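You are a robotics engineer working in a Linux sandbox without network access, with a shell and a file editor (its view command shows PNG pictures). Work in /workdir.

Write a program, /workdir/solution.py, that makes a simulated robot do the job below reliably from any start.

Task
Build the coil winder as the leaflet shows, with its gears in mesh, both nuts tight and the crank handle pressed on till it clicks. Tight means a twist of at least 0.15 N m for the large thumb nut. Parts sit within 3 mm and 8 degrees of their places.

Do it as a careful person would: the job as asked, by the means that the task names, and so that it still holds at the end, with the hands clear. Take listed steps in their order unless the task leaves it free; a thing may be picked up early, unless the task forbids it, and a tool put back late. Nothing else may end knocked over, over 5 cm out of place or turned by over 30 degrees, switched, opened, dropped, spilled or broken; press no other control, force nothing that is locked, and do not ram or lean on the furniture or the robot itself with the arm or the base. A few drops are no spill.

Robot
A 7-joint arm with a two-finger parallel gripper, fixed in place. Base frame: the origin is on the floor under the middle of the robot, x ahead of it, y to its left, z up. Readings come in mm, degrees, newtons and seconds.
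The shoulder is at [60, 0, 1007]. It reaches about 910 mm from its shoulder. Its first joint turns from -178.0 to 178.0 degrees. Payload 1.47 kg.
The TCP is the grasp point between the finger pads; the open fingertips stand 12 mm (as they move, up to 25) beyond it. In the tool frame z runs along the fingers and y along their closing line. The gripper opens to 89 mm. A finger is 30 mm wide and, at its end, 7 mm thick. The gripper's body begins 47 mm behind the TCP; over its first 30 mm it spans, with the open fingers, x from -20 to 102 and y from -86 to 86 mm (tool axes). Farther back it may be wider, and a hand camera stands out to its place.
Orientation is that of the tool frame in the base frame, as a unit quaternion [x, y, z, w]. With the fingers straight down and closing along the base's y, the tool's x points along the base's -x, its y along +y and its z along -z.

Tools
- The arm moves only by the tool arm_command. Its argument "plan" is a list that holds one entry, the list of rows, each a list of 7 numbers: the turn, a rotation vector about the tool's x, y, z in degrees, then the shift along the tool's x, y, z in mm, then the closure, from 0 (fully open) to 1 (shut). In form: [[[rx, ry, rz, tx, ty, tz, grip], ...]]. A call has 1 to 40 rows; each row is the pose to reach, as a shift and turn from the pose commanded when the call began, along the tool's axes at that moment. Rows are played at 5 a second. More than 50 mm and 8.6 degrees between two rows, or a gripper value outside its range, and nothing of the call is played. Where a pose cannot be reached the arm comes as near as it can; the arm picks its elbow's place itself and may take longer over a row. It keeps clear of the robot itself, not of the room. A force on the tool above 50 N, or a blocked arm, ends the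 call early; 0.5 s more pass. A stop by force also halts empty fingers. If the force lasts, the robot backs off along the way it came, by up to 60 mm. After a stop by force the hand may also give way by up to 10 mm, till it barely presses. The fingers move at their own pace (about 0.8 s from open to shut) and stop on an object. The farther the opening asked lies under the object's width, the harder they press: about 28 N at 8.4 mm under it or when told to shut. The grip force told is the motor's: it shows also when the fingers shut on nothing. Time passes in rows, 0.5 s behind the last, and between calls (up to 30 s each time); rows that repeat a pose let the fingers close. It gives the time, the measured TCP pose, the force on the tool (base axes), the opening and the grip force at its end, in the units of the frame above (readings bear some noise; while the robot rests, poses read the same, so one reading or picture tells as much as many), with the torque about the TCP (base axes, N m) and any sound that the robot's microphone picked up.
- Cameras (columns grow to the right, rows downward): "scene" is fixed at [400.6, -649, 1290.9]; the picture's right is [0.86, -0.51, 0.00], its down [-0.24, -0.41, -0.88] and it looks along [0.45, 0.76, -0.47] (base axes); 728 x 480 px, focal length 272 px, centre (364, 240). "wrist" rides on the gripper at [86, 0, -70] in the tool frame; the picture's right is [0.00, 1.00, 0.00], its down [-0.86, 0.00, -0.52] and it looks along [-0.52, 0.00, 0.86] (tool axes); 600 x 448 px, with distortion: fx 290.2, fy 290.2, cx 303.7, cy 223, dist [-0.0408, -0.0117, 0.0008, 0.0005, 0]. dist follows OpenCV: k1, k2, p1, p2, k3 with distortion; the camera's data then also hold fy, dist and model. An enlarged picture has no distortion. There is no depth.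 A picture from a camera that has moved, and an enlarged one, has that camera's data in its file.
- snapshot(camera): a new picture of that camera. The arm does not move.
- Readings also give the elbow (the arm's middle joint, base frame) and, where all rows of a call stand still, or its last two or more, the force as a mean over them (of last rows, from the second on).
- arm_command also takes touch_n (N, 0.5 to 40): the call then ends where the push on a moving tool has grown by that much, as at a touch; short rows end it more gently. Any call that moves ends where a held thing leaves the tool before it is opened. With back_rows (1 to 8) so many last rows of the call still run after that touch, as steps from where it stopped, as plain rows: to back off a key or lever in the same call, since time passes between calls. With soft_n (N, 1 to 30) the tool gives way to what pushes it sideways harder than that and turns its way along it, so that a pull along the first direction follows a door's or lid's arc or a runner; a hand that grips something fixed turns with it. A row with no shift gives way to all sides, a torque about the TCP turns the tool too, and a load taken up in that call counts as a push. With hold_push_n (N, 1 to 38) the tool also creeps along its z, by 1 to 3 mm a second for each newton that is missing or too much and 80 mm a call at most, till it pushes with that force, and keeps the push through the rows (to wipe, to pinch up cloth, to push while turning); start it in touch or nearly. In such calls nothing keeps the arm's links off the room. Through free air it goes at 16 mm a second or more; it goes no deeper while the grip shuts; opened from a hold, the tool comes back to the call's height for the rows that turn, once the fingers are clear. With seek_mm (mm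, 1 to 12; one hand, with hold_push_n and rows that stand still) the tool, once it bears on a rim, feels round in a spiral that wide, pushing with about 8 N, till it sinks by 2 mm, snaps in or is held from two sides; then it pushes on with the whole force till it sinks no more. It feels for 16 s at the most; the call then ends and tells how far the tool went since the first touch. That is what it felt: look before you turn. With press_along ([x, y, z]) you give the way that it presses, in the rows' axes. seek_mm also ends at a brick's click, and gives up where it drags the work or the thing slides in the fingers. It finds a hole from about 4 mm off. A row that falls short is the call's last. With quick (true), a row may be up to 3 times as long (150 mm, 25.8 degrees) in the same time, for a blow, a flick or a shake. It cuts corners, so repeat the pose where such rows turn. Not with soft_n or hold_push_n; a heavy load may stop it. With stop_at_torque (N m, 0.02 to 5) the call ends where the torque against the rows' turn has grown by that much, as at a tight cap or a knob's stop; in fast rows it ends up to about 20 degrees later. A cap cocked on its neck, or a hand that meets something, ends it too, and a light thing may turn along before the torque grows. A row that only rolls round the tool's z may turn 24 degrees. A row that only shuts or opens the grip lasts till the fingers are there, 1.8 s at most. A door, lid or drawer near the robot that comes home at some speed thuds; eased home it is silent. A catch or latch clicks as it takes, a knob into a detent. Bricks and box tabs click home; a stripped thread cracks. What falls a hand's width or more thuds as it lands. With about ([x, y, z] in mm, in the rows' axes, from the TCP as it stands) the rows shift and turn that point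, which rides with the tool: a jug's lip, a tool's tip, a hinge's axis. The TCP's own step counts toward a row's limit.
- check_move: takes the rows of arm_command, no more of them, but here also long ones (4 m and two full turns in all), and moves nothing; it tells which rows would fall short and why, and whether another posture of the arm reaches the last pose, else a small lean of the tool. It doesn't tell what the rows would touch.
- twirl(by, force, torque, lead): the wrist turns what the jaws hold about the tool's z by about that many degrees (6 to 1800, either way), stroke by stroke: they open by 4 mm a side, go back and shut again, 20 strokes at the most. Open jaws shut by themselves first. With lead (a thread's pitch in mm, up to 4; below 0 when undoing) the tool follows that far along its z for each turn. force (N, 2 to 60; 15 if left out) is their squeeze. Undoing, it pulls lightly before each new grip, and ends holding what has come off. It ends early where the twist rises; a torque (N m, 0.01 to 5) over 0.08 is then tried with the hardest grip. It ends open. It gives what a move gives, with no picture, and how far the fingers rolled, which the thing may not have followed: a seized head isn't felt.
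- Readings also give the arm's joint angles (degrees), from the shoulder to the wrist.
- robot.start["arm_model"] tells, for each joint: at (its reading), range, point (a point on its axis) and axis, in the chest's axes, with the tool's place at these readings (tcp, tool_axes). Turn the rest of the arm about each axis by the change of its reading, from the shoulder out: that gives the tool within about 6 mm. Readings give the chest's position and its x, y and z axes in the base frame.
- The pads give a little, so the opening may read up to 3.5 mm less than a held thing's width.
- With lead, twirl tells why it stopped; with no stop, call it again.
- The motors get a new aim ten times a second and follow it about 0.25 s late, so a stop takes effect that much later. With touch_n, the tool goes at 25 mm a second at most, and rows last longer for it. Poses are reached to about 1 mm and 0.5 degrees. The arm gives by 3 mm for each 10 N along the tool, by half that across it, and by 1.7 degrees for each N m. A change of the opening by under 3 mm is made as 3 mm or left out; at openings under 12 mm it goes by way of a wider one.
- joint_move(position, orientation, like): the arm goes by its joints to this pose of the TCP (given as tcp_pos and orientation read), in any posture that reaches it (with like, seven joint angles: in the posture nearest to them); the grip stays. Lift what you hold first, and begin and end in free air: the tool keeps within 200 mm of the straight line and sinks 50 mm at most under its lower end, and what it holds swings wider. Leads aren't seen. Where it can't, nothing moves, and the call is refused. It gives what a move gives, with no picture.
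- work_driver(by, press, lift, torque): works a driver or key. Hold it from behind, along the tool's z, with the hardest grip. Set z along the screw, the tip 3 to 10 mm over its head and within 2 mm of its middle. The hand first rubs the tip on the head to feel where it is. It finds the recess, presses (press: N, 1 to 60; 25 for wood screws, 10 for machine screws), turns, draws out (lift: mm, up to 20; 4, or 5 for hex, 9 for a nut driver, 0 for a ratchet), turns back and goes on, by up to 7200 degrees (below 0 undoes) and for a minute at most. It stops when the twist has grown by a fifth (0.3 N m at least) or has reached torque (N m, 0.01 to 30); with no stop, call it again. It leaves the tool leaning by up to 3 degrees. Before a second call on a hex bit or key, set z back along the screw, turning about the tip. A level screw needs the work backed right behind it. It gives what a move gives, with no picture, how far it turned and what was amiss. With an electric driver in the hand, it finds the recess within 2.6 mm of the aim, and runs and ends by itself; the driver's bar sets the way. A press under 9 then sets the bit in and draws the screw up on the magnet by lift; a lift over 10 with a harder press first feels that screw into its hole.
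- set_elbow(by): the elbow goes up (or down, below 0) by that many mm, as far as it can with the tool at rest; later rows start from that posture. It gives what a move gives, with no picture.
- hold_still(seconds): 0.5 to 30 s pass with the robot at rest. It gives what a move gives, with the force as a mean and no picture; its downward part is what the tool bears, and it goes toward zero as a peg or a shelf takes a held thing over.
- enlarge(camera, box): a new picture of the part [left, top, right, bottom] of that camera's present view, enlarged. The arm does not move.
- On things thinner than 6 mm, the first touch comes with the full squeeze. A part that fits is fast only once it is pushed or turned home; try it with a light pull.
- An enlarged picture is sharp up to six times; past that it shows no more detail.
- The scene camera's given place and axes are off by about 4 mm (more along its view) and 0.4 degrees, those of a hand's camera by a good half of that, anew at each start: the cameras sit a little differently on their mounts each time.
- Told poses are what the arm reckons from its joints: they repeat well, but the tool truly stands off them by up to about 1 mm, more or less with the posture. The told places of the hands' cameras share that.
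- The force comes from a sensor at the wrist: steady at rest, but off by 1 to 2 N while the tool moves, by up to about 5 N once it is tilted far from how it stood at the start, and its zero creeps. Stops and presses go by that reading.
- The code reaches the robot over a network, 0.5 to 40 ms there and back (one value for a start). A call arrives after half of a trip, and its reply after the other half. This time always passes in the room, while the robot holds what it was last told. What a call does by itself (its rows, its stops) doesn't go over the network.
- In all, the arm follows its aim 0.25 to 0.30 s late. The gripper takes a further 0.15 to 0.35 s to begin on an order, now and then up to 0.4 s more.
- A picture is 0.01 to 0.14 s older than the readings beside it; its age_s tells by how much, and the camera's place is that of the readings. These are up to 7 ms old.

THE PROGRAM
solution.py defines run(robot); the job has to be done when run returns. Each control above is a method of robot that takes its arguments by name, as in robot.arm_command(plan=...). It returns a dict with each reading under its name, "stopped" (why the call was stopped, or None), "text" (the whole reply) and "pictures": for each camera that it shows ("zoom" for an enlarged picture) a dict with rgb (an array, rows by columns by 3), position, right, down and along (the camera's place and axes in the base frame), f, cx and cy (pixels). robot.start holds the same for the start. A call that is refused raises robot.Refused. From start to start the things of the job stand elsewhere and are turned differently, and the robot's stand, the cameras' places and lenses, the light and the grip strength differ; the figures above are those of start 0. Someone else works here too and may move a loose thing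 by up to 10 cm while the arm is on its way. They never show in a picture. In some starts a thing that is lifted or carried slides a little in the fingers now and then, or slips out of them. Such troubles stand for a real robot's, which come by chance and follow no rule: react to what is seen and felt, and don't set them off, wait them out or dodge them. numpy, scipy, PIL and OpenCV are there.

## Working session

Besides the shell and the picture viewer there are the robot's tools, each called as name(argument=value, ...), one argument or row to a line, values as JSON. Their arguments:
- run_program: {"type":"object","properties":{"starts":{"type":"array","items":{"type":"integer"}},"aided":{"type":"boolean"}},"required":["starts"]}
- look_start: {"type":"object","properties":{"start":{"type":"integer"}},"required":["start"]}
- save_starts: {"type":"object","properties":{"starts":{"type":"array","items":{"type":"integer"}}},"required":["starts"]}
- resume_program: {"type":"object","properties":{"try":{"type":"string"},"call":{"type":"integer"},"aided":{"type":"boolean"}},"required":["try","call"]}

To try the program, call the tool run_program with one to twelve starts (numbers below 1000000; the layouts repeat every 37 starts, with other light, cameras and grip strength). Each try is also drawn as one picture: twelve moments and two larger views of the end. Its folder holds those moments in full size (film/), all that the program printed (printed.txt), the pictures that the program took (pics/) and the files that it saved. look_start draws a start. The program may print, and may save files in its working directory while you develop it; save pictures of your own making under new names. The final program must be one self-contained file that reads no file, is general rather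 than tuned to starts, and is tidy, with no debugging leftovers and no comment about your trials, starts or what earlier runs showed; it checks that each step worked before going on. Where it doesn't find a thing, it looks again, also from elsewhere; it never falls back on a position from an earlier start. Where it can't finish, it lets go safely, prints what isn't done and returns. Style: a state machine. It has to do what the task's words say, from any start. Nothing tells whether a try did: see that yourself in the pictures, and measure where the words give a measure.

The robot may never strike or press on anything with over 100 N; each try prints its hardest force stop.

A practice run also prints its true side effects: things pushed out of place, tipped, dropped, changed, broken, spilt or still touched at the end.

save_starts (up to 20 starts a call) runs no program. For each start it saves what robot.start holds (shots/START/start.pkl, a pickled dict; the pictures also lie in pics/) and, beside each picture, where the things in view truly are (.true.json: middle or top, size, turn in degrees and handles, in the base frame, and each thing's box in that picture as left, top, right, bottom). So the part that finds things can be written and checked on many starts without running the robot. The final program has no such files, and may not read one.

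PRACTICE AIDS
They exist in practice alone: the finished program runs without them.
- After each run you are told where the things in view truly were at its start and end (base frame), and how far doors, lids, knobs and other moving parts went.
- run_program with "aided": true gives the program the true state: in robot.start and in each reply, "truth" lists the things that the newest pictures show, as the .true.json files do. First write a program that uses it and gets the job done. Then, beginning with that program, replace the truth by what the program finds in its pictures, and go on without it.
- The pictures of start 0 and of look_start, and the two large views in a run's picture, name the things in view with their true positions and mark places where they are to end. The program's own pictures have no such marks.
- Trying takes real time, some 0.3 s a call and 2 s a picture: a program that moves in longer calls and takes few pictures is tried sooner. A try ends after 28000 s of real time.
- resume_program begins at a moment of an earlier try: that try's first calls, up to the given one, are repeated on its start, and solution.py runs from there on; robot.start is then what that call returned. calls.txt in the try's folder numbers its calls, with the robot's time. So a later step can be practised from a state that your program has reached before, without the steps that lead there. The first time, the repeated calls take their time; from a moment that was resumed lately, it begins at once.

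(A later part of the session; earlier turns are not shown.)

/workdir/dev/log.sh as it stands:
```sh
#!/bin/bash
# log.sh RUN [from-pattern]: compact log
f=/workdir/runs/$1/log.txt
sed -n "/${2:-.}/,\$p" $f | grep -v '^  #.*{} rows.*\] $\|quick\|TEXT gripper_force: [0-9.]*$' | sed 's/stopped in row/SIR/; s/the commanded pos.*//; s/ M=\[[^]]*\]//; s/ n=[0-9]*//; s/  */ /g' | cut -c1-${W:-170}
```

run_program(
  starts=[54,55,56,74,75,76,77,78,79,80,81,82],
  aided=true,
)

```text
start 54: the program ran to its end; ended at 845 s after 484 calls; force stops 0; side effects: none; picture: runs/030_start54/film.png
truly, at the start (base frame, mm): winder base middle [547.0, 190.0, 755.0], turned 19.0 degrees; orange crank gear middle [503.0, 522.0, 752.0], turned -174.0 degrees; teal double gear middle [608.0, 599.0, 741.0], turned 178.0 degrees; purple riser middle [584.0, 365.0, 736.0], turned -143.0 degrees; yellow spindle gear middle [602.0, 492.0, 746.0], turned -38.0 degrees; walnut top plate middle [672.0, -42.0, 745.0], turned -82.0 degrees; white pillar middle [410.0, 411.0, 743.0], turned -79.0 degrees; white pillar middle [676.0, 321.0, 743.0], turned 139.0 degrees; red hand wheel middle [444.0, 349.0, 743.0], turned -78.0 degrees; blue bobbin middle [601.0, 34.0, 746.0], turned -91.0 degrees; large thumb nut middle [527.0, 9.0, 737.0], turned -154.0 degrees; large thumb nut middle [575.0, -21.0, 737.0], turned 20.0 degrees; black crank handle middle [536.0, 68.0, 739.0], turned 107.0 degrees
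truly, at the end (base frame, mm): winder base middle [547.0, 190.0, 755.0], turned 19.0 degrees; orange crank gear middle [511.0, 177.0, 766.0], turned 138.0 degrees; teal double gear middle [547.0, 190.0, 754.0], turned -61.0 degrees; yellow spindle gear middle [583.0, 203.0, 772.0], turned -74.0 degrees; walnut top plate middle [548.0, 190.0, 771.0], turned 19.0 degrees; white pillar middle [630.0, 219.0, 755.0], turned -100.0 degrees; white pillar middle [464.0, 160.0, 755.0], turned -2.0 degrees; red hand wheel middle [511.0, 178.0, 789.0], turned -163.0 degrees; blue bobbin middle [584.0, 203.0, 792.0], turned -74.0 degrees; large thumb nut middle [464.0, 161.0, 780.0], turned -13.0 degrees; large thumb nut middle [630.0, 220.0, 780.0], turned 134.0 degrees; black crank handle middle [492.0, 172.0, 802.0], turned 16.0 degrees; plate rest middle [673.0, -42.0, 736.0], turned -82.0 degrees; turntable leaflet middle [821.0, 15.0, 863.0], turned 90.0 degrees
the coil winder is built

start 55: the program ran to its end; ended at 830 s after 467 calls; force stops 0; side effects: none; picture: runs/030_start55/film.png
truly, at the start (base frame, mm): winder base middle [494.0, 397.0, 755.0], turned -34.0 degrees; orange crank gear middle [250.0, 434.0, 752.0], turned -70.0 degrees; teal double gear middle [325.0, 643.0, 741.0], turned 177.0 degrees; purple riser middle [214.0, 491.0, 736.0], turned -165.0 degrees; yellow spindle gear middle [303.0, 541.0, 746.0], turned -155.0 degrees; walnut top plate middle [725.0, 291.0, 745.0], turned -42.0 degrees; white pillar middle [351.0, 458.0, 743.0], turned -143.0 degrees; white pillar middle [376.0, 527.0, 743.0], turned 169.0 degrees; red hand wheel middle [542.0, 168.0, 743.0], turned 91.0 degrees; blue bobbin middle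 [458.0, 259.0, 746.0], turned 10.0 degrees; large thumb nut middle [333.0, 406.0, 737.0], turned -51.0 degrees; large thumb nut middle [714.0, 84.0, 737.0], turned 137.0 degrees; black crank handle middle [710.0, 150.0, 739.0], turned 56.0 degrees; plate rest middle [725.0, 291.0, 736.0], turned -42.0 degrees; nylon standoff middle [796.0, -60.0, 736.0], turned -45.0 degrees; red fuse middle [855.0, 49.0, 747.0], turned -45.0 degrees
truly, at the end (base frame, mm): winder base middle [494.0, 397.0, 755.0], turned -34.0 degrees; orange crank gear middle [462.0, 418.0, 766.0], turned -97.0 degrees; teal double gear middle [494.0, 397.0, 754.0], turned -21.0 degrees; yellow spindle gear middle [526.0, 375.0, 772.0], turned 150.0 degrees; walnut top plate middle [494.0, 397.0, 771.0], turned -34.0 degrees; red hand wheel middle [463.0, 418.0, 789.0], turned 142.0 degrees; blue bobbin middle [526.0, 375.0, 792.0], turned -29.0 degrees; large thumb nut middle [421.0, 446.0, 780.0], turned 78.0 degrees; large thumb nut middle [567.0, 347.0, 780.0], turned -67.0 degrees; black crank handle middle [447.0, 431.0, 802.0], turned -87.0 degrees; winder leaflet middle [500.0, 705.0, 863.0], turned -44.0 degrees
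the coil winder is built

start 56: the program ran to its end; ended at 951 s after 596 calls; force stops 0; side effects: none; picture: runs/030_start56/film.png
truly, at the start (base frame, mm): winder base middle [627.0, 260.0, 755.0], turned -83.0 degrees; orange crank gear middle [539.0, 553.0, 752.0], turned 90.0 degrees; teal double gear middle [551.0, 451.0, 741.0], turned 26.0 degrees; purple riser middle [593.0, 521.0, 736.0], turned 50.0 degrees; yellow spindle gear middle [436.0, 333.0, 746.0], turned -120.0 degrees; walnut top plate middle [657.0, 3.0, 745.0], turned -88.0 degrees; white pillar middle [528.0, 200.0, 743.0], turned 130.0 degrees; white pillar middle [429.0, 593.0, 743.0], turned -129.0 degrees; red hand wheel middle [489.0, 135.0, 743.0], turned 96.0 degrees; blue bobbin middle [426.0, 36.0, 746.0], turned 76.0 degrees; large thumb nut middle [584.0, -51.0, 737.0], turned -79.0 degrees; large thumb nut middle [523.0, 299.0, 737.0], turned -4.0 degrees; black crank handle middle [478.0, 216.0, 739.0], turned -101.0 degrees; plate rest middle [657.0, 3.0, 736.0], turned -88.0 degrees; red fuse middle [589.0, -270.0, 747.0], turned -90.0 degrees; turntable leaflet middle [821.0, 15.0, 863.0], turned 90.0 degrees
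truly, at the end (base frame, mm): winder base middle [626.0, 260.0, 755.0], turned -83.0 degrees; orange crank gear middle [622.0, 298.0, 766.0], turned 96.0 degrees; teal double gear middle [626.0, 260.0, 754.0], turned 67.0 degrees; yellow spindle gear middle [631.0, 222.0, 772.0], turned -105.0 degrees; walnut top plate middle [627.0, 261.0, 771.0], turned 97.0 degrees; white pillar middle [616.0, 348.0, 755.0], turned 167.0 degrees; white pillar middle [638.0, 173.0, 755.0], turned -42.0 degrees; red hand wheel middle [622.0, 298.0, 789.0], turned 96.0 degrees; blue bobbin middle [632.0, 223.0, 792.0], turned 135.0 degrees; large thumb nut middle [637.0, 173.0, 780.0], turned 59.0 degrees; large thumb nut middle [615.0, 348.0, 780.0], turned 118.0 degrees; black crank handle middle [620.0, 318.0, 802.0], turned 78.0 degrees; plate rest middle [657.0, 3.0, 736.0], turned -88.0 degrees
the coil winder is built

start 74: the program ran to its end; ended at 864 s after 502 calls; force stops 0; side effects: none; picture: runs/030_start74/film.png
truly, at the start (base frame, mm): winder base middle [541.0, 340.0, 755.0], turned -95.0 degrees; orange crank gear middle [422.0, 670.0, 752.0], turned 165.0 degrees; teal double gear middle [399.0, 553.0, 741.0], turned -129.0 degrees; purple riser middle [455.0, 275.0, 736.0], turned -110.0 degrees; yellow spindle gear middle [490.0, 525.0, 746.0], turned -139.0 degrees; walnut top plate middle [597.0, 82.0, 745.0], turned -97.0 degrees; white pillar middle [452.0, 204.0, 743.0], turned -170.0 degrees; white pillar middle [635.0, 557.0, 743.0], turned -35.0 degrees; red hand wheel middle [427.0, 393.0, 743.0], turned -80.0 degrees; blue bobbin middle [372.0, 97.0, 746.0], turned -13.0 degrees; large thumb nut middle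 [552.0, 492.0, 737.0], turned 25.0 degrees; large thumb nut middle [480.0, 30.0, 737.0], turned -6.0 degrees; black crank handle middle [495.0, 167.0, 739.0], turned -103.0 degrees; plate rest middle [597.0, 82.0, 736.0], turned -97.0 degrees; turntable leaflet middle [771.0, 115.0, 863.0], turned 90.0 degrees
truly, at the end (base frame, mm): winder base middle [541.0, 340.0, 755.0], turned -95.0 degrees; orange crank gear middle [544.0, 378.0, 766.0], turned 145.0 degrees; teal double gear middle [541.0, 340.0, 754.0], turned -106.0 degrees; yellow spindle gear middle [537.0, 302.0, 772.0], turned -102.0 degrees; walnut top plate middle [541.0, 341.0, 771.0], turned -96.0 degrees; white pillar middle [533.0, 253.0, 755.0], turned 50.0 degrees; red hand wheel middle [544.0, 378.0, 789.0], turned 85.0 degrees; blue bobbin middle [537.0, 303.0, 792.0], turned 78.0 degrees; large thumb nut middle [549.0, 428.0, 780.0], turned 153.0 degrees; large thumb nut middle [533.0, 253.0, 780.0], turned 150.0 degrees; black crank handle middle [546.0, 398.0, 802.0], turned -120.0 degrees; plate rest middle [597.0, 82.0, 736.0], turned -97.0 degrees
setback: the fingers met something on their way to the handle
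setback: the fingers met something on their way to the handle
setback: the handle is not seen between the fingers
the coil winder is built

start 75: the program ran to its end; ended at 955 s after 598 calls; force stops 0; side effects: none; picture: runs/030_start75/film.png
truly, at the start (base frame, mm): winder base middle [510.0, 204.0, 755.0], turned -123.0 degrees; orange crank gear middle [187.0, 451.0, 752.0], turned 42.0 degrees; teal double gear middle [444.0, 320.0, 741.0], turned 26.0 degrees; purple riser middle [329.0, 507.0, 736.0], turned -166.0 degrees; yellow spindle gear middle [315.0, 455.0, 746.0], turned -113.0 degrees; walnut top plate middle [729.0, 125.0, 745.0], turned -41.0 degrees; white pillar middle [333.0, 343.0, 743.0], turned 89.0 degrees; white pillar middle [516.0, 378.0, 743.0], turned -94.0 degrees; red hand wheel middle [642.0, 94.0, 743.0], turned 139.0 degrees; blue bobbin middle [570.0, 39.0, 746.0], turned -63.0 degrees; large thumb nut middle [422.0, 406.0, 737.0], turned -16.0 degrees; large thumb nut middle [600.0, -47.0, 737.0], turned 169.0 degrees; black crank handle middle [702.0, 49.0, 739.0], turned 118.0 degrees; winder leaflet middle [512.0, 572.0, 863.0], turned -46.0 degrees
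truly, at the end (base frame, mm): winder base middle [511.0, 204.0, 755.0], turned -124.0 degrees; orange crank gear middle [532.0, 236.0, 766.0], turned 55.0 degrees; teal double gear middle [511.0, 204.0, 754.0], turned 27.0 degrees; yellow spindle gear middle [490.0, 172.0, 772.0], turned -117.0 degrees; walnut top plate middle [511.0, 205.0, 771.0], turned 56.0 degrees; white pillar middle [560.0, 277.0, 755.0], turned -114.0 degrees; red hand wheel middle [532.0, 236.0, 789.0], turned 54.0 degrees; blue bobbin middle [490.0, 172.0, 792.0], turned 3.0 degrees; large thumb nut middle [560.0, 277.0, 780.0], turned -155.0 degrees; large thumb nut middle [462.0, 131.0, 780.0], turned -43.0 degrees; black crank handle middle [544.0, 252.0, 802.0], turned -143.0 degrees; plate rest middle [729.0, 125.0, 736.0], turned -41.0 degrees; winder leaflet middle [512.0, 572.0, 863.0], turned -46.0 degrees; turntable leaflet middle [818.0, 273.0, 863.0], turned 135.0 degrees
setback: the place of the nut is not seen where it was
setback: the place of the nut is not seen where it was
the coil winder is built

start 76: the program ran to its end; ended at 192 s after 129 calls; force stops 0; side effects: cw twin is still touched; picture: runs/030_start76/film.png
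truly, at the start (base frame, mm): winder base middle [568.0, 217.0, 755.0], turned -96.0 degrees; orange crank gear middle [490.0, 407.0, 752.0], turned -112.0 degrees; teal double gear middle [601.0, 541.0, 741.0], turned -33.0 degrees; purple riser middle [365.0, 396.0, 736.0], turned 142.0 degrees; yellow spindle gear middle [407.0, 272.0, 746.0], turned 169.0 degrees; walnut top plate middle [597.0, -22.0, 745.0], turned -81.0 degrees; white pillar middle [450.0, 99.0, 743.0], turned -8.0 degrees; white pillar middle [411.0, 533.0, 743.0], turned 82.0 degrees; red hand wheel middle [498.0, -87.0, 743.0], turned 30.0 degrees; blue bobbin middle [390.0, -179.0, 746.0], turned -79.0 degrees; large thumb nut middle [452.0, 192.0, 737.0], turned 28.0 degrees; large thumb nut middle [414.0, -72.0, 737.0], turned 174.0 degrees; black crank handle middle [500.0, -3.0, 739.0], turned -127.0 degrees; nylon standoff middle [420.0, -355.0, 736.0], turned -90.0 degrees; red fuse middle [539.0, -320.0, 747.0], turned -90.0 degrees; blue fuse middle [539.0, -360.0, 747.0], turned -90.0 degrees
truly, at the end (base frame, mm): winder base middle [568.0, 217.0, 755.0], turned -96.0 degrees; orange crank gear middle [572.0, 255.0, 766.0], turned -96.0 degrees; teal double gear middle [395.0, 330.0, 1054.0], turned -66.0 degrees; purple riser middle [564.0, 179.0, 750.0], turned 158.0 degrees; yellow spindle gear middle [407.0, 272.0, 746.0], turned 169.0 degrees; walnut top plate middle [597.0, -22.0, 745.0], turned -81.0 degrees; white pillar middle [450.0, 99.0, 743.0], turned -8.0 degrees; white pillar middle [411.0, 533.0, 743.0], turned 82.0 degrees; red hand wheel middle [498.0, -87.0, 743.0], turned 30.0 degrees; blue bobbin middle [390.0, -179.0, 746.0], turned -79.0 degrees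; large thumb nut middle [452.0, 192.0, 737.0], turned 28.0 degrees; large thumb nut middle [414.0, -72.0, 737.0], turned 174.0 degrees; black crank handle middle [500.0, -3.0, 739.0], turned -127.0 degrees; winder leaflet middle [769.0, 390.0, 863.0], turned -90.0 degrees
setback: the arm stopped on its way: stopped in row 8: the held thing left the tool; the c
setback: the teal gear is not seen at its place
setback: the teal gear is not seen between the fingers
setback: the teal gear is not seen between the fingers
setback: the teal gear is not seen between the fingers
setback: the teal gear is not seen between the fingers
setback: the teal gear is not seen between the fingers
setback: the teal gear is not seen between the fingers
setback: the teal gear is not seen between the fingers
setback: the teal gear is not seen between the fingers
not done: the teal gear on the middle pin; the yellow gear on the riser; the pillar at the orange end; the pillar at the yellow end; the top plate; the nut at the orange end; the nut at the yellow end; the wheel on the orange gear; the bobbin on the yellow gear; the handle on the wheel
setback: the teal gear is not seen between the fingers

start 77: the program ran to its end; ended at 1045 s after 690 calls; force stops 0; side effects: none; picture: runs/030_start77/film.png
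truly, at the start (base frame, mm): winder base middle [689.0, 324.0, 755.0], turned -79.0 degrees; orange crank gear middle [562.0, 124.0, 752.0], turned -146.0 degrees; teal double gear middle [676.0, 527.0, 741.0], turned -73.0 degrees; purple riser middle [543.0, 461.0, 736.0], turned 35.0 degrees; yellow spindle gear middle [569.0, 307.0, 746.0], turned 150.0 degrees; walnut top plate middle [710.0, 89.0, 745.0], turned -85.0 degrees; white pillar middle [482.0, 301.0, 743.0], turned 54.0 degrees; white pillar middle [596.0, 377.0, 743.0], turned 85.0 degrees; red hand wheel middle [476.0, 375.0, 743.0], turned 0.0 degrees; blue bobbin middle [493.0, 217.0, 746.0], turned -9.0 degrees; large thumb nut middle [544.0, -44.0, 737.0], turned -127.0 degrees; large thumb nut middle [677.0, -69.0, 737.0], turned 32.0 degrees; black crank handle middle [590.0, 200.0, 739.0], turned -145.0 degrees
truly, at the end (base frame, mm): winder base middle [688.0, 324.0, 755.0], turned -79.0 degrees; orange crank gear middle [681.0, 362.0, 766.0], turned -82.0 degrees; teal double gear middle [688.0, 324.0, 754.0], turned -46.0 degrees; walnut top plate middle [689.0, 325.0, 771.0], turned 101.0 degrees; red hand wheel middle [681.0, 362.0, 789.0], turned 98.0 degrees; blue bobbin middle [696.0, 287.0, 792.0], turned 67.0 degrees; large thumb nut middle [706.0, 238.0, 780.0], turned 24.0 degrees; large thumb nut middle [671.0, 411.0, 780.0], turned 122.0 degrees; black crank handle middle [678.0, 381.0, 802.0], turned -32.0 degrees; plate rest middle [710.0, 89.0, 736.0], turned -85.0 degrees
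the coil winder is built

start 78: the program ran to its end; ended at 1000 s after 596 calls; force stops 0; side effects: none; picture: runs/030_start78/film.png
truly, at the start (base frame, mm): winder base middle [471.0, 269.0, 755.0], turned 141.0 degrees; orange crank gear middle [359.0, 578.0, 752.0], turned -33.0 degrees; teal double gear middle [448.0, 440.0, 741.0], turned -159.0 degrees; purple riser middle [551.0, 459.0, 736.0], turned 40.0 degrees; yellow spindle gear middle [488.0, 565.0, 746.0], turned 47.0 degrees; walnut top plate middle [569.0, -50.0, 745.0], turned -81.0 degrees; white pillar middle [570.0, 538.0, 743.0], turned -88.0 degrees; white pillar middle [591.0, 460.0, 743.0], turned 68.0 degrees; red hand wheel middle [480.0, -56.0, 743.0], turned 86.0 degrees; blue bobbin middle [354.0, -38.0, 746.0], turned 87.0 degrees; large thumb nut middle [321.0, 134.0, 737.0], turned 94.0 degrees; large thumb nut middle [298.0, 236.0, 737.0], turned -25.0 degrees; black crank handle middle [330.0, 78.0, 739.0], turned 102.0 degrees
truly, at the end (base frame, mm): winder base middle [471.0, 269.0, 755.0], turned 141.0 degrees; orange crank gear middle [500.0, 245.0, 766.0], turned -39.0 degrees; teal double gear middle [471.0, 269.0, 754.0], turned 111.0 degrees; yellow spindle gear middle [441.0, 293.0, 772.0], turned -35.0 degrees; walnut top plate middle [471.0, 269.0, 771.0], turned -39.0 degrees; white pillar middle [403.0, 325.0, 755.0], turned 122.0 degrees; white pillar middle [539.0, 213.0, 755.0], turned 39.0 degrees; red hand wheel middle [500.0, 245.0, 789.0], turned -39.0 degrees; blue bobbin middle [441.0, 294.0, 792.0], turned 145.0 degrees; large thumb nut middle [403.0, 325.0, 780.0], turned -120.0 degrees; large thumb nut middle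 [539.0, 213.0, 780.0], turned 85.0 degrees; black crank handle middle [516.0, 232.0, 802.0], turned 83.0 degrees; turntable leaflet middle [721.0, 15.0, 863.0], turned 90.0 degrees; winder leaflet middle [719.0, 440.0, 863.0], turned -90.0 degrees; plate rest middle [569.0, -50.0, 736.0], turned -81.0 degrees
setback: the yellow gear is no longer there
the coil winder is built

start 79: the program ran to its end; ended at 969 s after 604 calls; force stops 0; side effects: none; picture: runs/030_start79/film.png
truly, at the start (base frame, mm): winder base middle [580.0, 352.0, 755.0], turned 153.0 degrees; orange crank gear middle [385.0, 549.0, 752.0], turned 37.0 degrees; teal double gear middle [298.0, 595.0, 741.0], turned -47.0 degrees; purple riser middle [334.0, 421.0, 736.0], turned 171.0 degrees; yellow spindle gear middle [408.0, 262.0, 746.0], turned -20.0 degrees; walnut top plate middle [782.0, 209.0, 745.0], turned -42.0 degrees; white pillar middle [521.0, 266.0, 743.0], turned -65.0 degrees; white pillar middle [431.0, 355.0, 743.0], turned -110.0 degrees; red hand wheel middle [748.0, -24.0, 743.0], turned -29.0 degrees; blue bobbin middle [531.0, 117.0, 746.0], turned 135.0 degrees; large thumb nut middle [629.0, 86.0, 737.0], turned 55.0 degrees; large thumb nut middle [694.0, 149.0, 737.0], turned 33.0 degrees; black crank handle middle [661.0, 11.0, 739.0], turned 14.0 degrees; winder leaflet middle [586.0, 643.0, 863.0], turned -45.0 degrees
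truly, at the end (base frame, mm): winder base middle [580.0, 352.0, 755.0], turned 153.0 degrees; orange crank gear middle [614.0, 335.0, 766.0], turned -86.0 degrees; teal double gear middle [580.0, 352.0, 754.0], turned -166.0 degrees; yellow spindle gear middle [545.0, 370.0, 772.0], turned -85.0 degrees; walnut top plate middle [580.0, 353.0, 771.0], turned -27.0 degrees; white pillar middle [658.0, 313.0, 755.0], turned 123.0 degrees; red hand wheel middle [613.0, 335.0, 789.0], turned -25.0 degrees; blue bobbin middle [545.0, 370.0, 792.0], turned 155.0 degrees; large thumb nut middle [658.0, 312.0, 780.0], turned 30.0 degrees; large thumb nut middle [501.0, 392.0, 780.0], turned -163.0 degrees; black crank handle middle [632.0, 326.0, 802.0], turned 101.0 degrees; plate rest middle [782.0, 209.0, 736.0], turned -42.0 degrees
the coil winder is built

start 80: the program ran to its end; ended at 838 s after 474 calls; force stops 0; side effects: none; picture: runs/030_start80/film.png
truly, at the start (base frame, mm): winder base middle [275.0, 386.0, 755.0], turned -48.0 degrees; orange crank gear middle [358.0, 451.0, 752.0], turned -91.0 degrees; teal double gear middle [64.0, 538.0, 741.0], turned -126.0 degrees; purple riser middle [209.0, 578.0, 736.0], turned -107.0 degrees; yellow spindle gear middle [114.0, 677.0, 746.0], turned 103.0 degrees; walnut top plate middle [558.0, 312.0, 745.0], turned -47.0 degrees; white pillar middle [266.0, 550.0, 743.0], turned 18.0 degrees; white pillar middle [174.0, 652.0, 743.0], turned 93.0 degrees; red hand wheel middle [547.0, 38.0, 743.0], turned -54.0 degrees; blue bobbin middle [437.0, 421.0, 746.0], turned 46.0 degrees; large thumb nut middle [451.0, 260.0, 737.0], turned 95.0 degrees; large thumb nut middle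 [456.0, 67.0, 737.0], turned 85.0 degrees; black crank handle middle [560.0, 207.0, 739.0], turned -106.0 degrees
truly, at the end (base frame, mm): winder base middle [274.0, 387.0, 755.0], turned -47.0 degrees; orange crank gear middle [248.0, 415.0, 766.0], turned -108.0 degrees; teal double gear middle [274.0, 387.0, 754.0], turned -98.0 degrees; walnut top plate middle [274.0, 386.0, 771.0], turned 133.0 degrees; red hand wheel middle [249.0, 414.0, 789.0], turned 132.0 degrees; blue bobbin middle [300.0, 359.0, 792.0], turned -59.0 degrees; large thumb nut middle [215.0, 451.0, 780.0], turned -90.0 degrees; large thumb nut middle [334.0, 322.0, 780.0], turned -99.0 degrees; black crank handle middle [235.0, 429.0, 802.0], turned -37.0 degrees; winder leaflet middle [374.0, 713.0, 863.0], turned -45.0 degrees
the coil winder is built

start 81: the program ran to its end; ended at 1000 s after 558 calls; force stops 1, the hardest at 50 N; side effects: none; picture: runs/030_start81/film.png
truly, at the start (base frame, mm): winder base middle [507.0, 275.0, 755.0], turned -97.0 degrees; orange crank gear middle [371.0, 387.0, 752.0], turned -103.0 degrees; teal double gear middle [462.0, 560.0, 741.0], turned -106.0 degrees; purple riser middle [520.0, 655.0, 736.0], turned 76.0 degrees; yellow spindle gear middle [474.0, 481.0, 746.0], turned 160.0 degrees; walnut top plate middle [526.0, 31.0, 745.0], turned -85.0 degrees; white pillar middle [537.0, 538.0, 743.0], turned 44.0 degrees; white pillar middle [565.0, 468.0, 743.0], turned -37.0 degrees; red hand wheel middle [343.0, 273.0, 743.0], turned 12.0 degrees; blue bobbin middle [482.0, -116.0, 746.0], turned 20.0 degrees; large thumb nut middle [455.0, 73.0, 737.0], turned 142.0 degrees; large thumb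 nut middle [367.0, 165.0, 737.0], turned -63.0 degrees; black crank handle middle [408.0, 269.0, 739.0], turned 71.0 degrees; plate rest middle [526.0, 31.0, 736.0], turned -85.0 degrees; red fuse middle [489.0, -220.0, 747.0], turned -90.0 degrees; stepper driver middle [541.0, -234.0, 749.0], turned -90.0 degrees
truly, at the end (base frame, mm): winder base middle [507.0, 275.0, 755.0], turned -97.0 degrees; orange crank gear middle [511.0, 312.0, 766.0], turned -99.0 degrees; teal double gear middle [507.0, 275.0, 754.0], turned -96.0 degrees; yellow spindle gear middle [502.0, 237.0, 772.0], turned 174.0 degrees; walnut top plate middle [506.0, 274.0, 771.0], turned 83.0 degrees; white pillar middle [495.0, 187.0, 755.0], turned -1.0 degrees; white pillar middle [518.0, 361.0, 755.0], turned -93.0 degrees; red hand wheel middle [511.0, 312.0, 789.0], turned 81.0 degrees; blue bobbin middle [502.0, 236.0, 792.0], turned 113.0 degrees; large thumb nut middle [495.0, 187.0, 780.0], turned -18.0 degrees; large thumb nut middle [518.0, 362.0, 780.0], turned 56.0 degrees; black crank handle middle [514.0, 332.0, 802.0], turned 89.0 degrees; plate rest middle [526.0, 31.0, 736.0], turned -84.0 degrees; winder leaflet middle [719.0, 490.0, 863.0], turned -90.0 degrees; turntable leaflet middle [721.0, 65.0, 863.0], turned 90.0 degrees
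setback: the arm stopped on its way: stopped in row 6: the held thing left the tool; the c
setback: the arm stopped on its way: stopped in row 6: the held thing left the tool; the c
setback: the arm stopped on its way: stopped in row 5: the held thing left the tool; the c
the coil winder is built

start 82: the program ran to its end; ended at 876 s after 543 calls; force stops 0; side effects: none; picture: runs/030_start82/film.png
truly, at the start (base frame, mm): winder base middle [564.0, 415.0, 755.0], turned 81.0 degrees; orange crank gear middle [508.0, 668.0, 752.0], turned -97.0 degrees; teal double gear middle [603.0, 605.0, 741.0], turned -173.0 degrees; purple riser middle [374.0, 353.0, 736.0], turned -51.0 degrees; yellow spindle gear middle [388.0, 549.0, 746.0], turned 126.0 degrees; walnut top plate middle [617.0, 45.0, 745.0], turned -85.0 degrees; white pillar middle [535.0, 224.0, 743.0], turned -174.0 degrees; white pillar middle [423.0, 341.0, 743.0], turned -128.0 degrees; red hand wheel middle [407.0, 250.0, 743.0], turned 15.0 degrees; blue bobbin middle [449.0, 71.0, 746.0], turned -30.0 degrees; large thumb nut middle [513.0, 14.0, 737.0], turned -145.0 degrees; large thumb nut middle [470.0, 302.0, 737.0], turned -89.0 degrees; black crank handle middle [492.0, 213.0, 739.0], turned -128.0 degrees
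truly, at the end (base frame, mm): winder base middle [563.0, 415.0, 755.0], turned 81.0 degrees; orange crank gear middle [557.0, 377.0, 766.0], turned -158.0 degrees; teal double gear middle [563.0, 415.0, 754.0], turned -149.0 degrees; walnut top plate middle [564.0, 416.0, 771.0], turned 81.0 degrees; white pillar middle [549.0, 329.0, 755.0], turned -77.0 degrees; red hand wheel middle [557.0, 378.0, 789.0], turned -97.0 degrees; blue bobbin middle [569.0, 453.0, 792.0], turned 38.0 degrees; large thumb nut middle [549.0, 328.0, 780.0], turned 47.0 degrees; black crank handle middle [555.0, 358.0, 802.0], turned -125.0 degrees; plate rest middle [617.0, 45.0, 736.0], turned -85.0 degrees; turntable leaflet middle [771.0, 115.0, 863.0], turned 90.0 degrees
the coil winder is built
```

```bash
cd /workdir
W=190 dev/log.sh 030_start76 "SETBACK the teal gear is not seen at" | grep -v "refined\|TEXT\|hold_still" | head -34
```

```text
SETBACK the teal gear is not seen at its place
== call 88 t=138.2 recover the teal gear on the middle pin
== call 92 t=143.4 locate the teal gear on the middle pin
 fit040 fit_turned q=1.00 d=[-0.14 -0.2 -0.44 0. -0. -0.3 ] at=[587.89 456.76 729.56] yaw=143.7 tilt=0.0
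== call 95 t=147.4 pick the teal gear on the middle pin
grasp 0.4 (np.float64(32.828854137694265), np.float64(0.0)) False 0.0005689163470031184
 #97 {'touch_n': 6} rows=14 t=153.1 p=[588.4, 456.5, 762.9] F=[0.2, 0.0, 0.4] w=70.0 q=[34, 63, 14, 56, -13, 63, -27] 
 fit041 pick q=1.00 d=[-0.22 -0.41 -0.26 0. -0. -0. ] at=[587.67 456.35 729.3 ] yaw=143.7 tilt=0.0
 fit042 fit_held q=1.00 d=[ 0.15 0.24 0.9 -0.03 -0.7 -0.06] at=[587.85 456.87 795.02] yaw=143.7 tilt=0.7
== call 101 t=157.2 aim the teal gear on the middle pin
 fit043 fit_held q=0.09 d=[-0.06 0.24 -0.06 -0.33 0.55 -0.63] at=[540.58 170.43 801.25] yaw=143.1 tilt=0.7
 fit044 fit_held q=0.09 d=[ 1.01 0.37 0.13 -0.43 -2.66 1.47] at=[541.07 168.55 807.75] yaw=145.2 tilt=2.5
 fit045 fit_held q=0.12 d=[ 0.28 -0.52 -0.37 -1.55 -0.64 -0.43] at=[538.02 159.64 801.72] yaw=143.5 tilt=8.2
 fit046 fit_held q=0.11 d=[ 0.27 0.17 0.12 0.25 -1.51 1.06] at=[538.95 163.58 806.42] yaw=144.9 tilt=7.9
 fit047 fit_held q=0.10 d=[-0.65 -0.1 -0.34 0.59 0.72 1.92] at=[540.23 170.89 801.99] yaw=146.3 tilt=13.5
 fit048 fit_held q=0.12 d=[-0.05 0.12 0.08 0.39 -0.1 1.34] at=[541.34 172.87 813.63] yaw=145.5 tilt=14.6
 fit049 fit_turned q=0.08 d=[-0.58 0.26 0.65 -1. 1.32 -0.56] at=[540.86 171.72 790.07] yaw=143.1 tilt=1.6
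SETBACK the teal gear is not seen between the fingers
== call 103 t=160.9 recover the teal gear on the middle pin
== call 104 t=162.5 aim the teal gear on the middle pin
 fit050 fit_held q=0.09 d=[ 0.05 0.18 -0.07 -0.22 0.3 -0.46] at=[540.73 170.25 802.15] yaw=143.3 tilt=0.4
 fit051 fit_held q=0.11 d=[ 0.88 0.03 -0.2 -0.8 -2.64 1.72] at=[540.98 168.09 808.32] yaw=145.4 tilt=2.6
 fit052 fit_held q=0.12 d=[ 0.29 0.41 0.74 -0.37 -1.76 1.26] at=[538.08 160.45 803.74] yaw=145.2 tilt=6.9
 fit053 fit_held q=0.12 d=[ 0.26 0.52 0.27 0.17 -0.95 0.88] at=[538.99 163.81 807.48] yaw=144.7 tilt=7.6
 fit054 fit_held q=0.09 d=[-1.15 0.62 0.17 0.37 1.87 0.58] at=[539.97 172.16 804.12] yaw=145.1 tilt=14.1
 fit055 fit_held q=0.11 d=[ 0.05 0.03 -0.04 0.47 -0.06 1.07] at=[541.49 172.66 814.42] yaw=145.2 tilt=14.6
 fit056 fit_turned q=0.11 d=[-0.21 0.26 0.27 -0.21 0.71 -0.37] at=[538.14 161.66 808.79] yaw=-153.6 tilt=0.8
SETBACK the teal gear is not seen between the fingers
== call 106 t=163.9 recover the teal gear on the middle pin
== call 107 t=165.4 aim the teal gear on the middle pin
 fit057 fit_held q=0.10 d=[-0.04 0.23 -0.18 0.17 0.45 -0.46] at=[539.96 169.57 802.1 ] yaw=143.7 tilt=0.2
 fit058 fit_held q=0.12 d=[ 0.7 1.04 1.06 -0.65 -0.69 1.42] at=[540.13 168.35 808.93] yaw=145.6 tilt=1.2
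 fit059 fit_held q=0.12 d=[-0.48 0.01 -0.14 1.07 -0.21 1.01] at=[536.89 159.97 804.32] yaw=145.4 tilt=6.0
 fit060 fit_held q=0.12 d=[ 0.16 0.82 0.55 0.5 -1.24 1.42] at=[538.25 163.36 807.81] yaw=145.7 tilt=7.8
```

```bash
cd /workdir; ls src dev; wc -l src/*; ls runs | tail -15
```

```text
dev:
base.py
build.sh
cal0.pkl
drops.sh
dropstat.py
ed.py
kin.py
layouts.py
lib.py
log.sh
margins.py
measure.py
mont.py
posture.py
resume.py
x_dev.py
x_drop.py
x_exp.py
x_noise.py
x_resume.py
x_survey.py

src:
00_head.py
10_geometry.py
20_shapes.py
25_parts.py
30_vision.py
35_finding.py
37_fitting.py
40_room.py
45_grasps.py
50_arm.py
60_job.py
   10 src/00_head.py
   99 src/10_geometry.py
  115 src/20_shapes.py
  213 src/25_parts.py
  157 src/30_vision.py
  125 src/35_finding.py
  180 src/37_fitting.py
  170 src/40_room.py
  232 src/45_grasps.py
  139 src/50_arm.py
  545 src/60_job.py
 1985 total
029_start49
029_start50
029_start51
030_start54
030_start55
030_start56
030_start74
030_start75
030_start76
030_start77
030_start78
030_start79
030_start80
030_start81
030_start82
```

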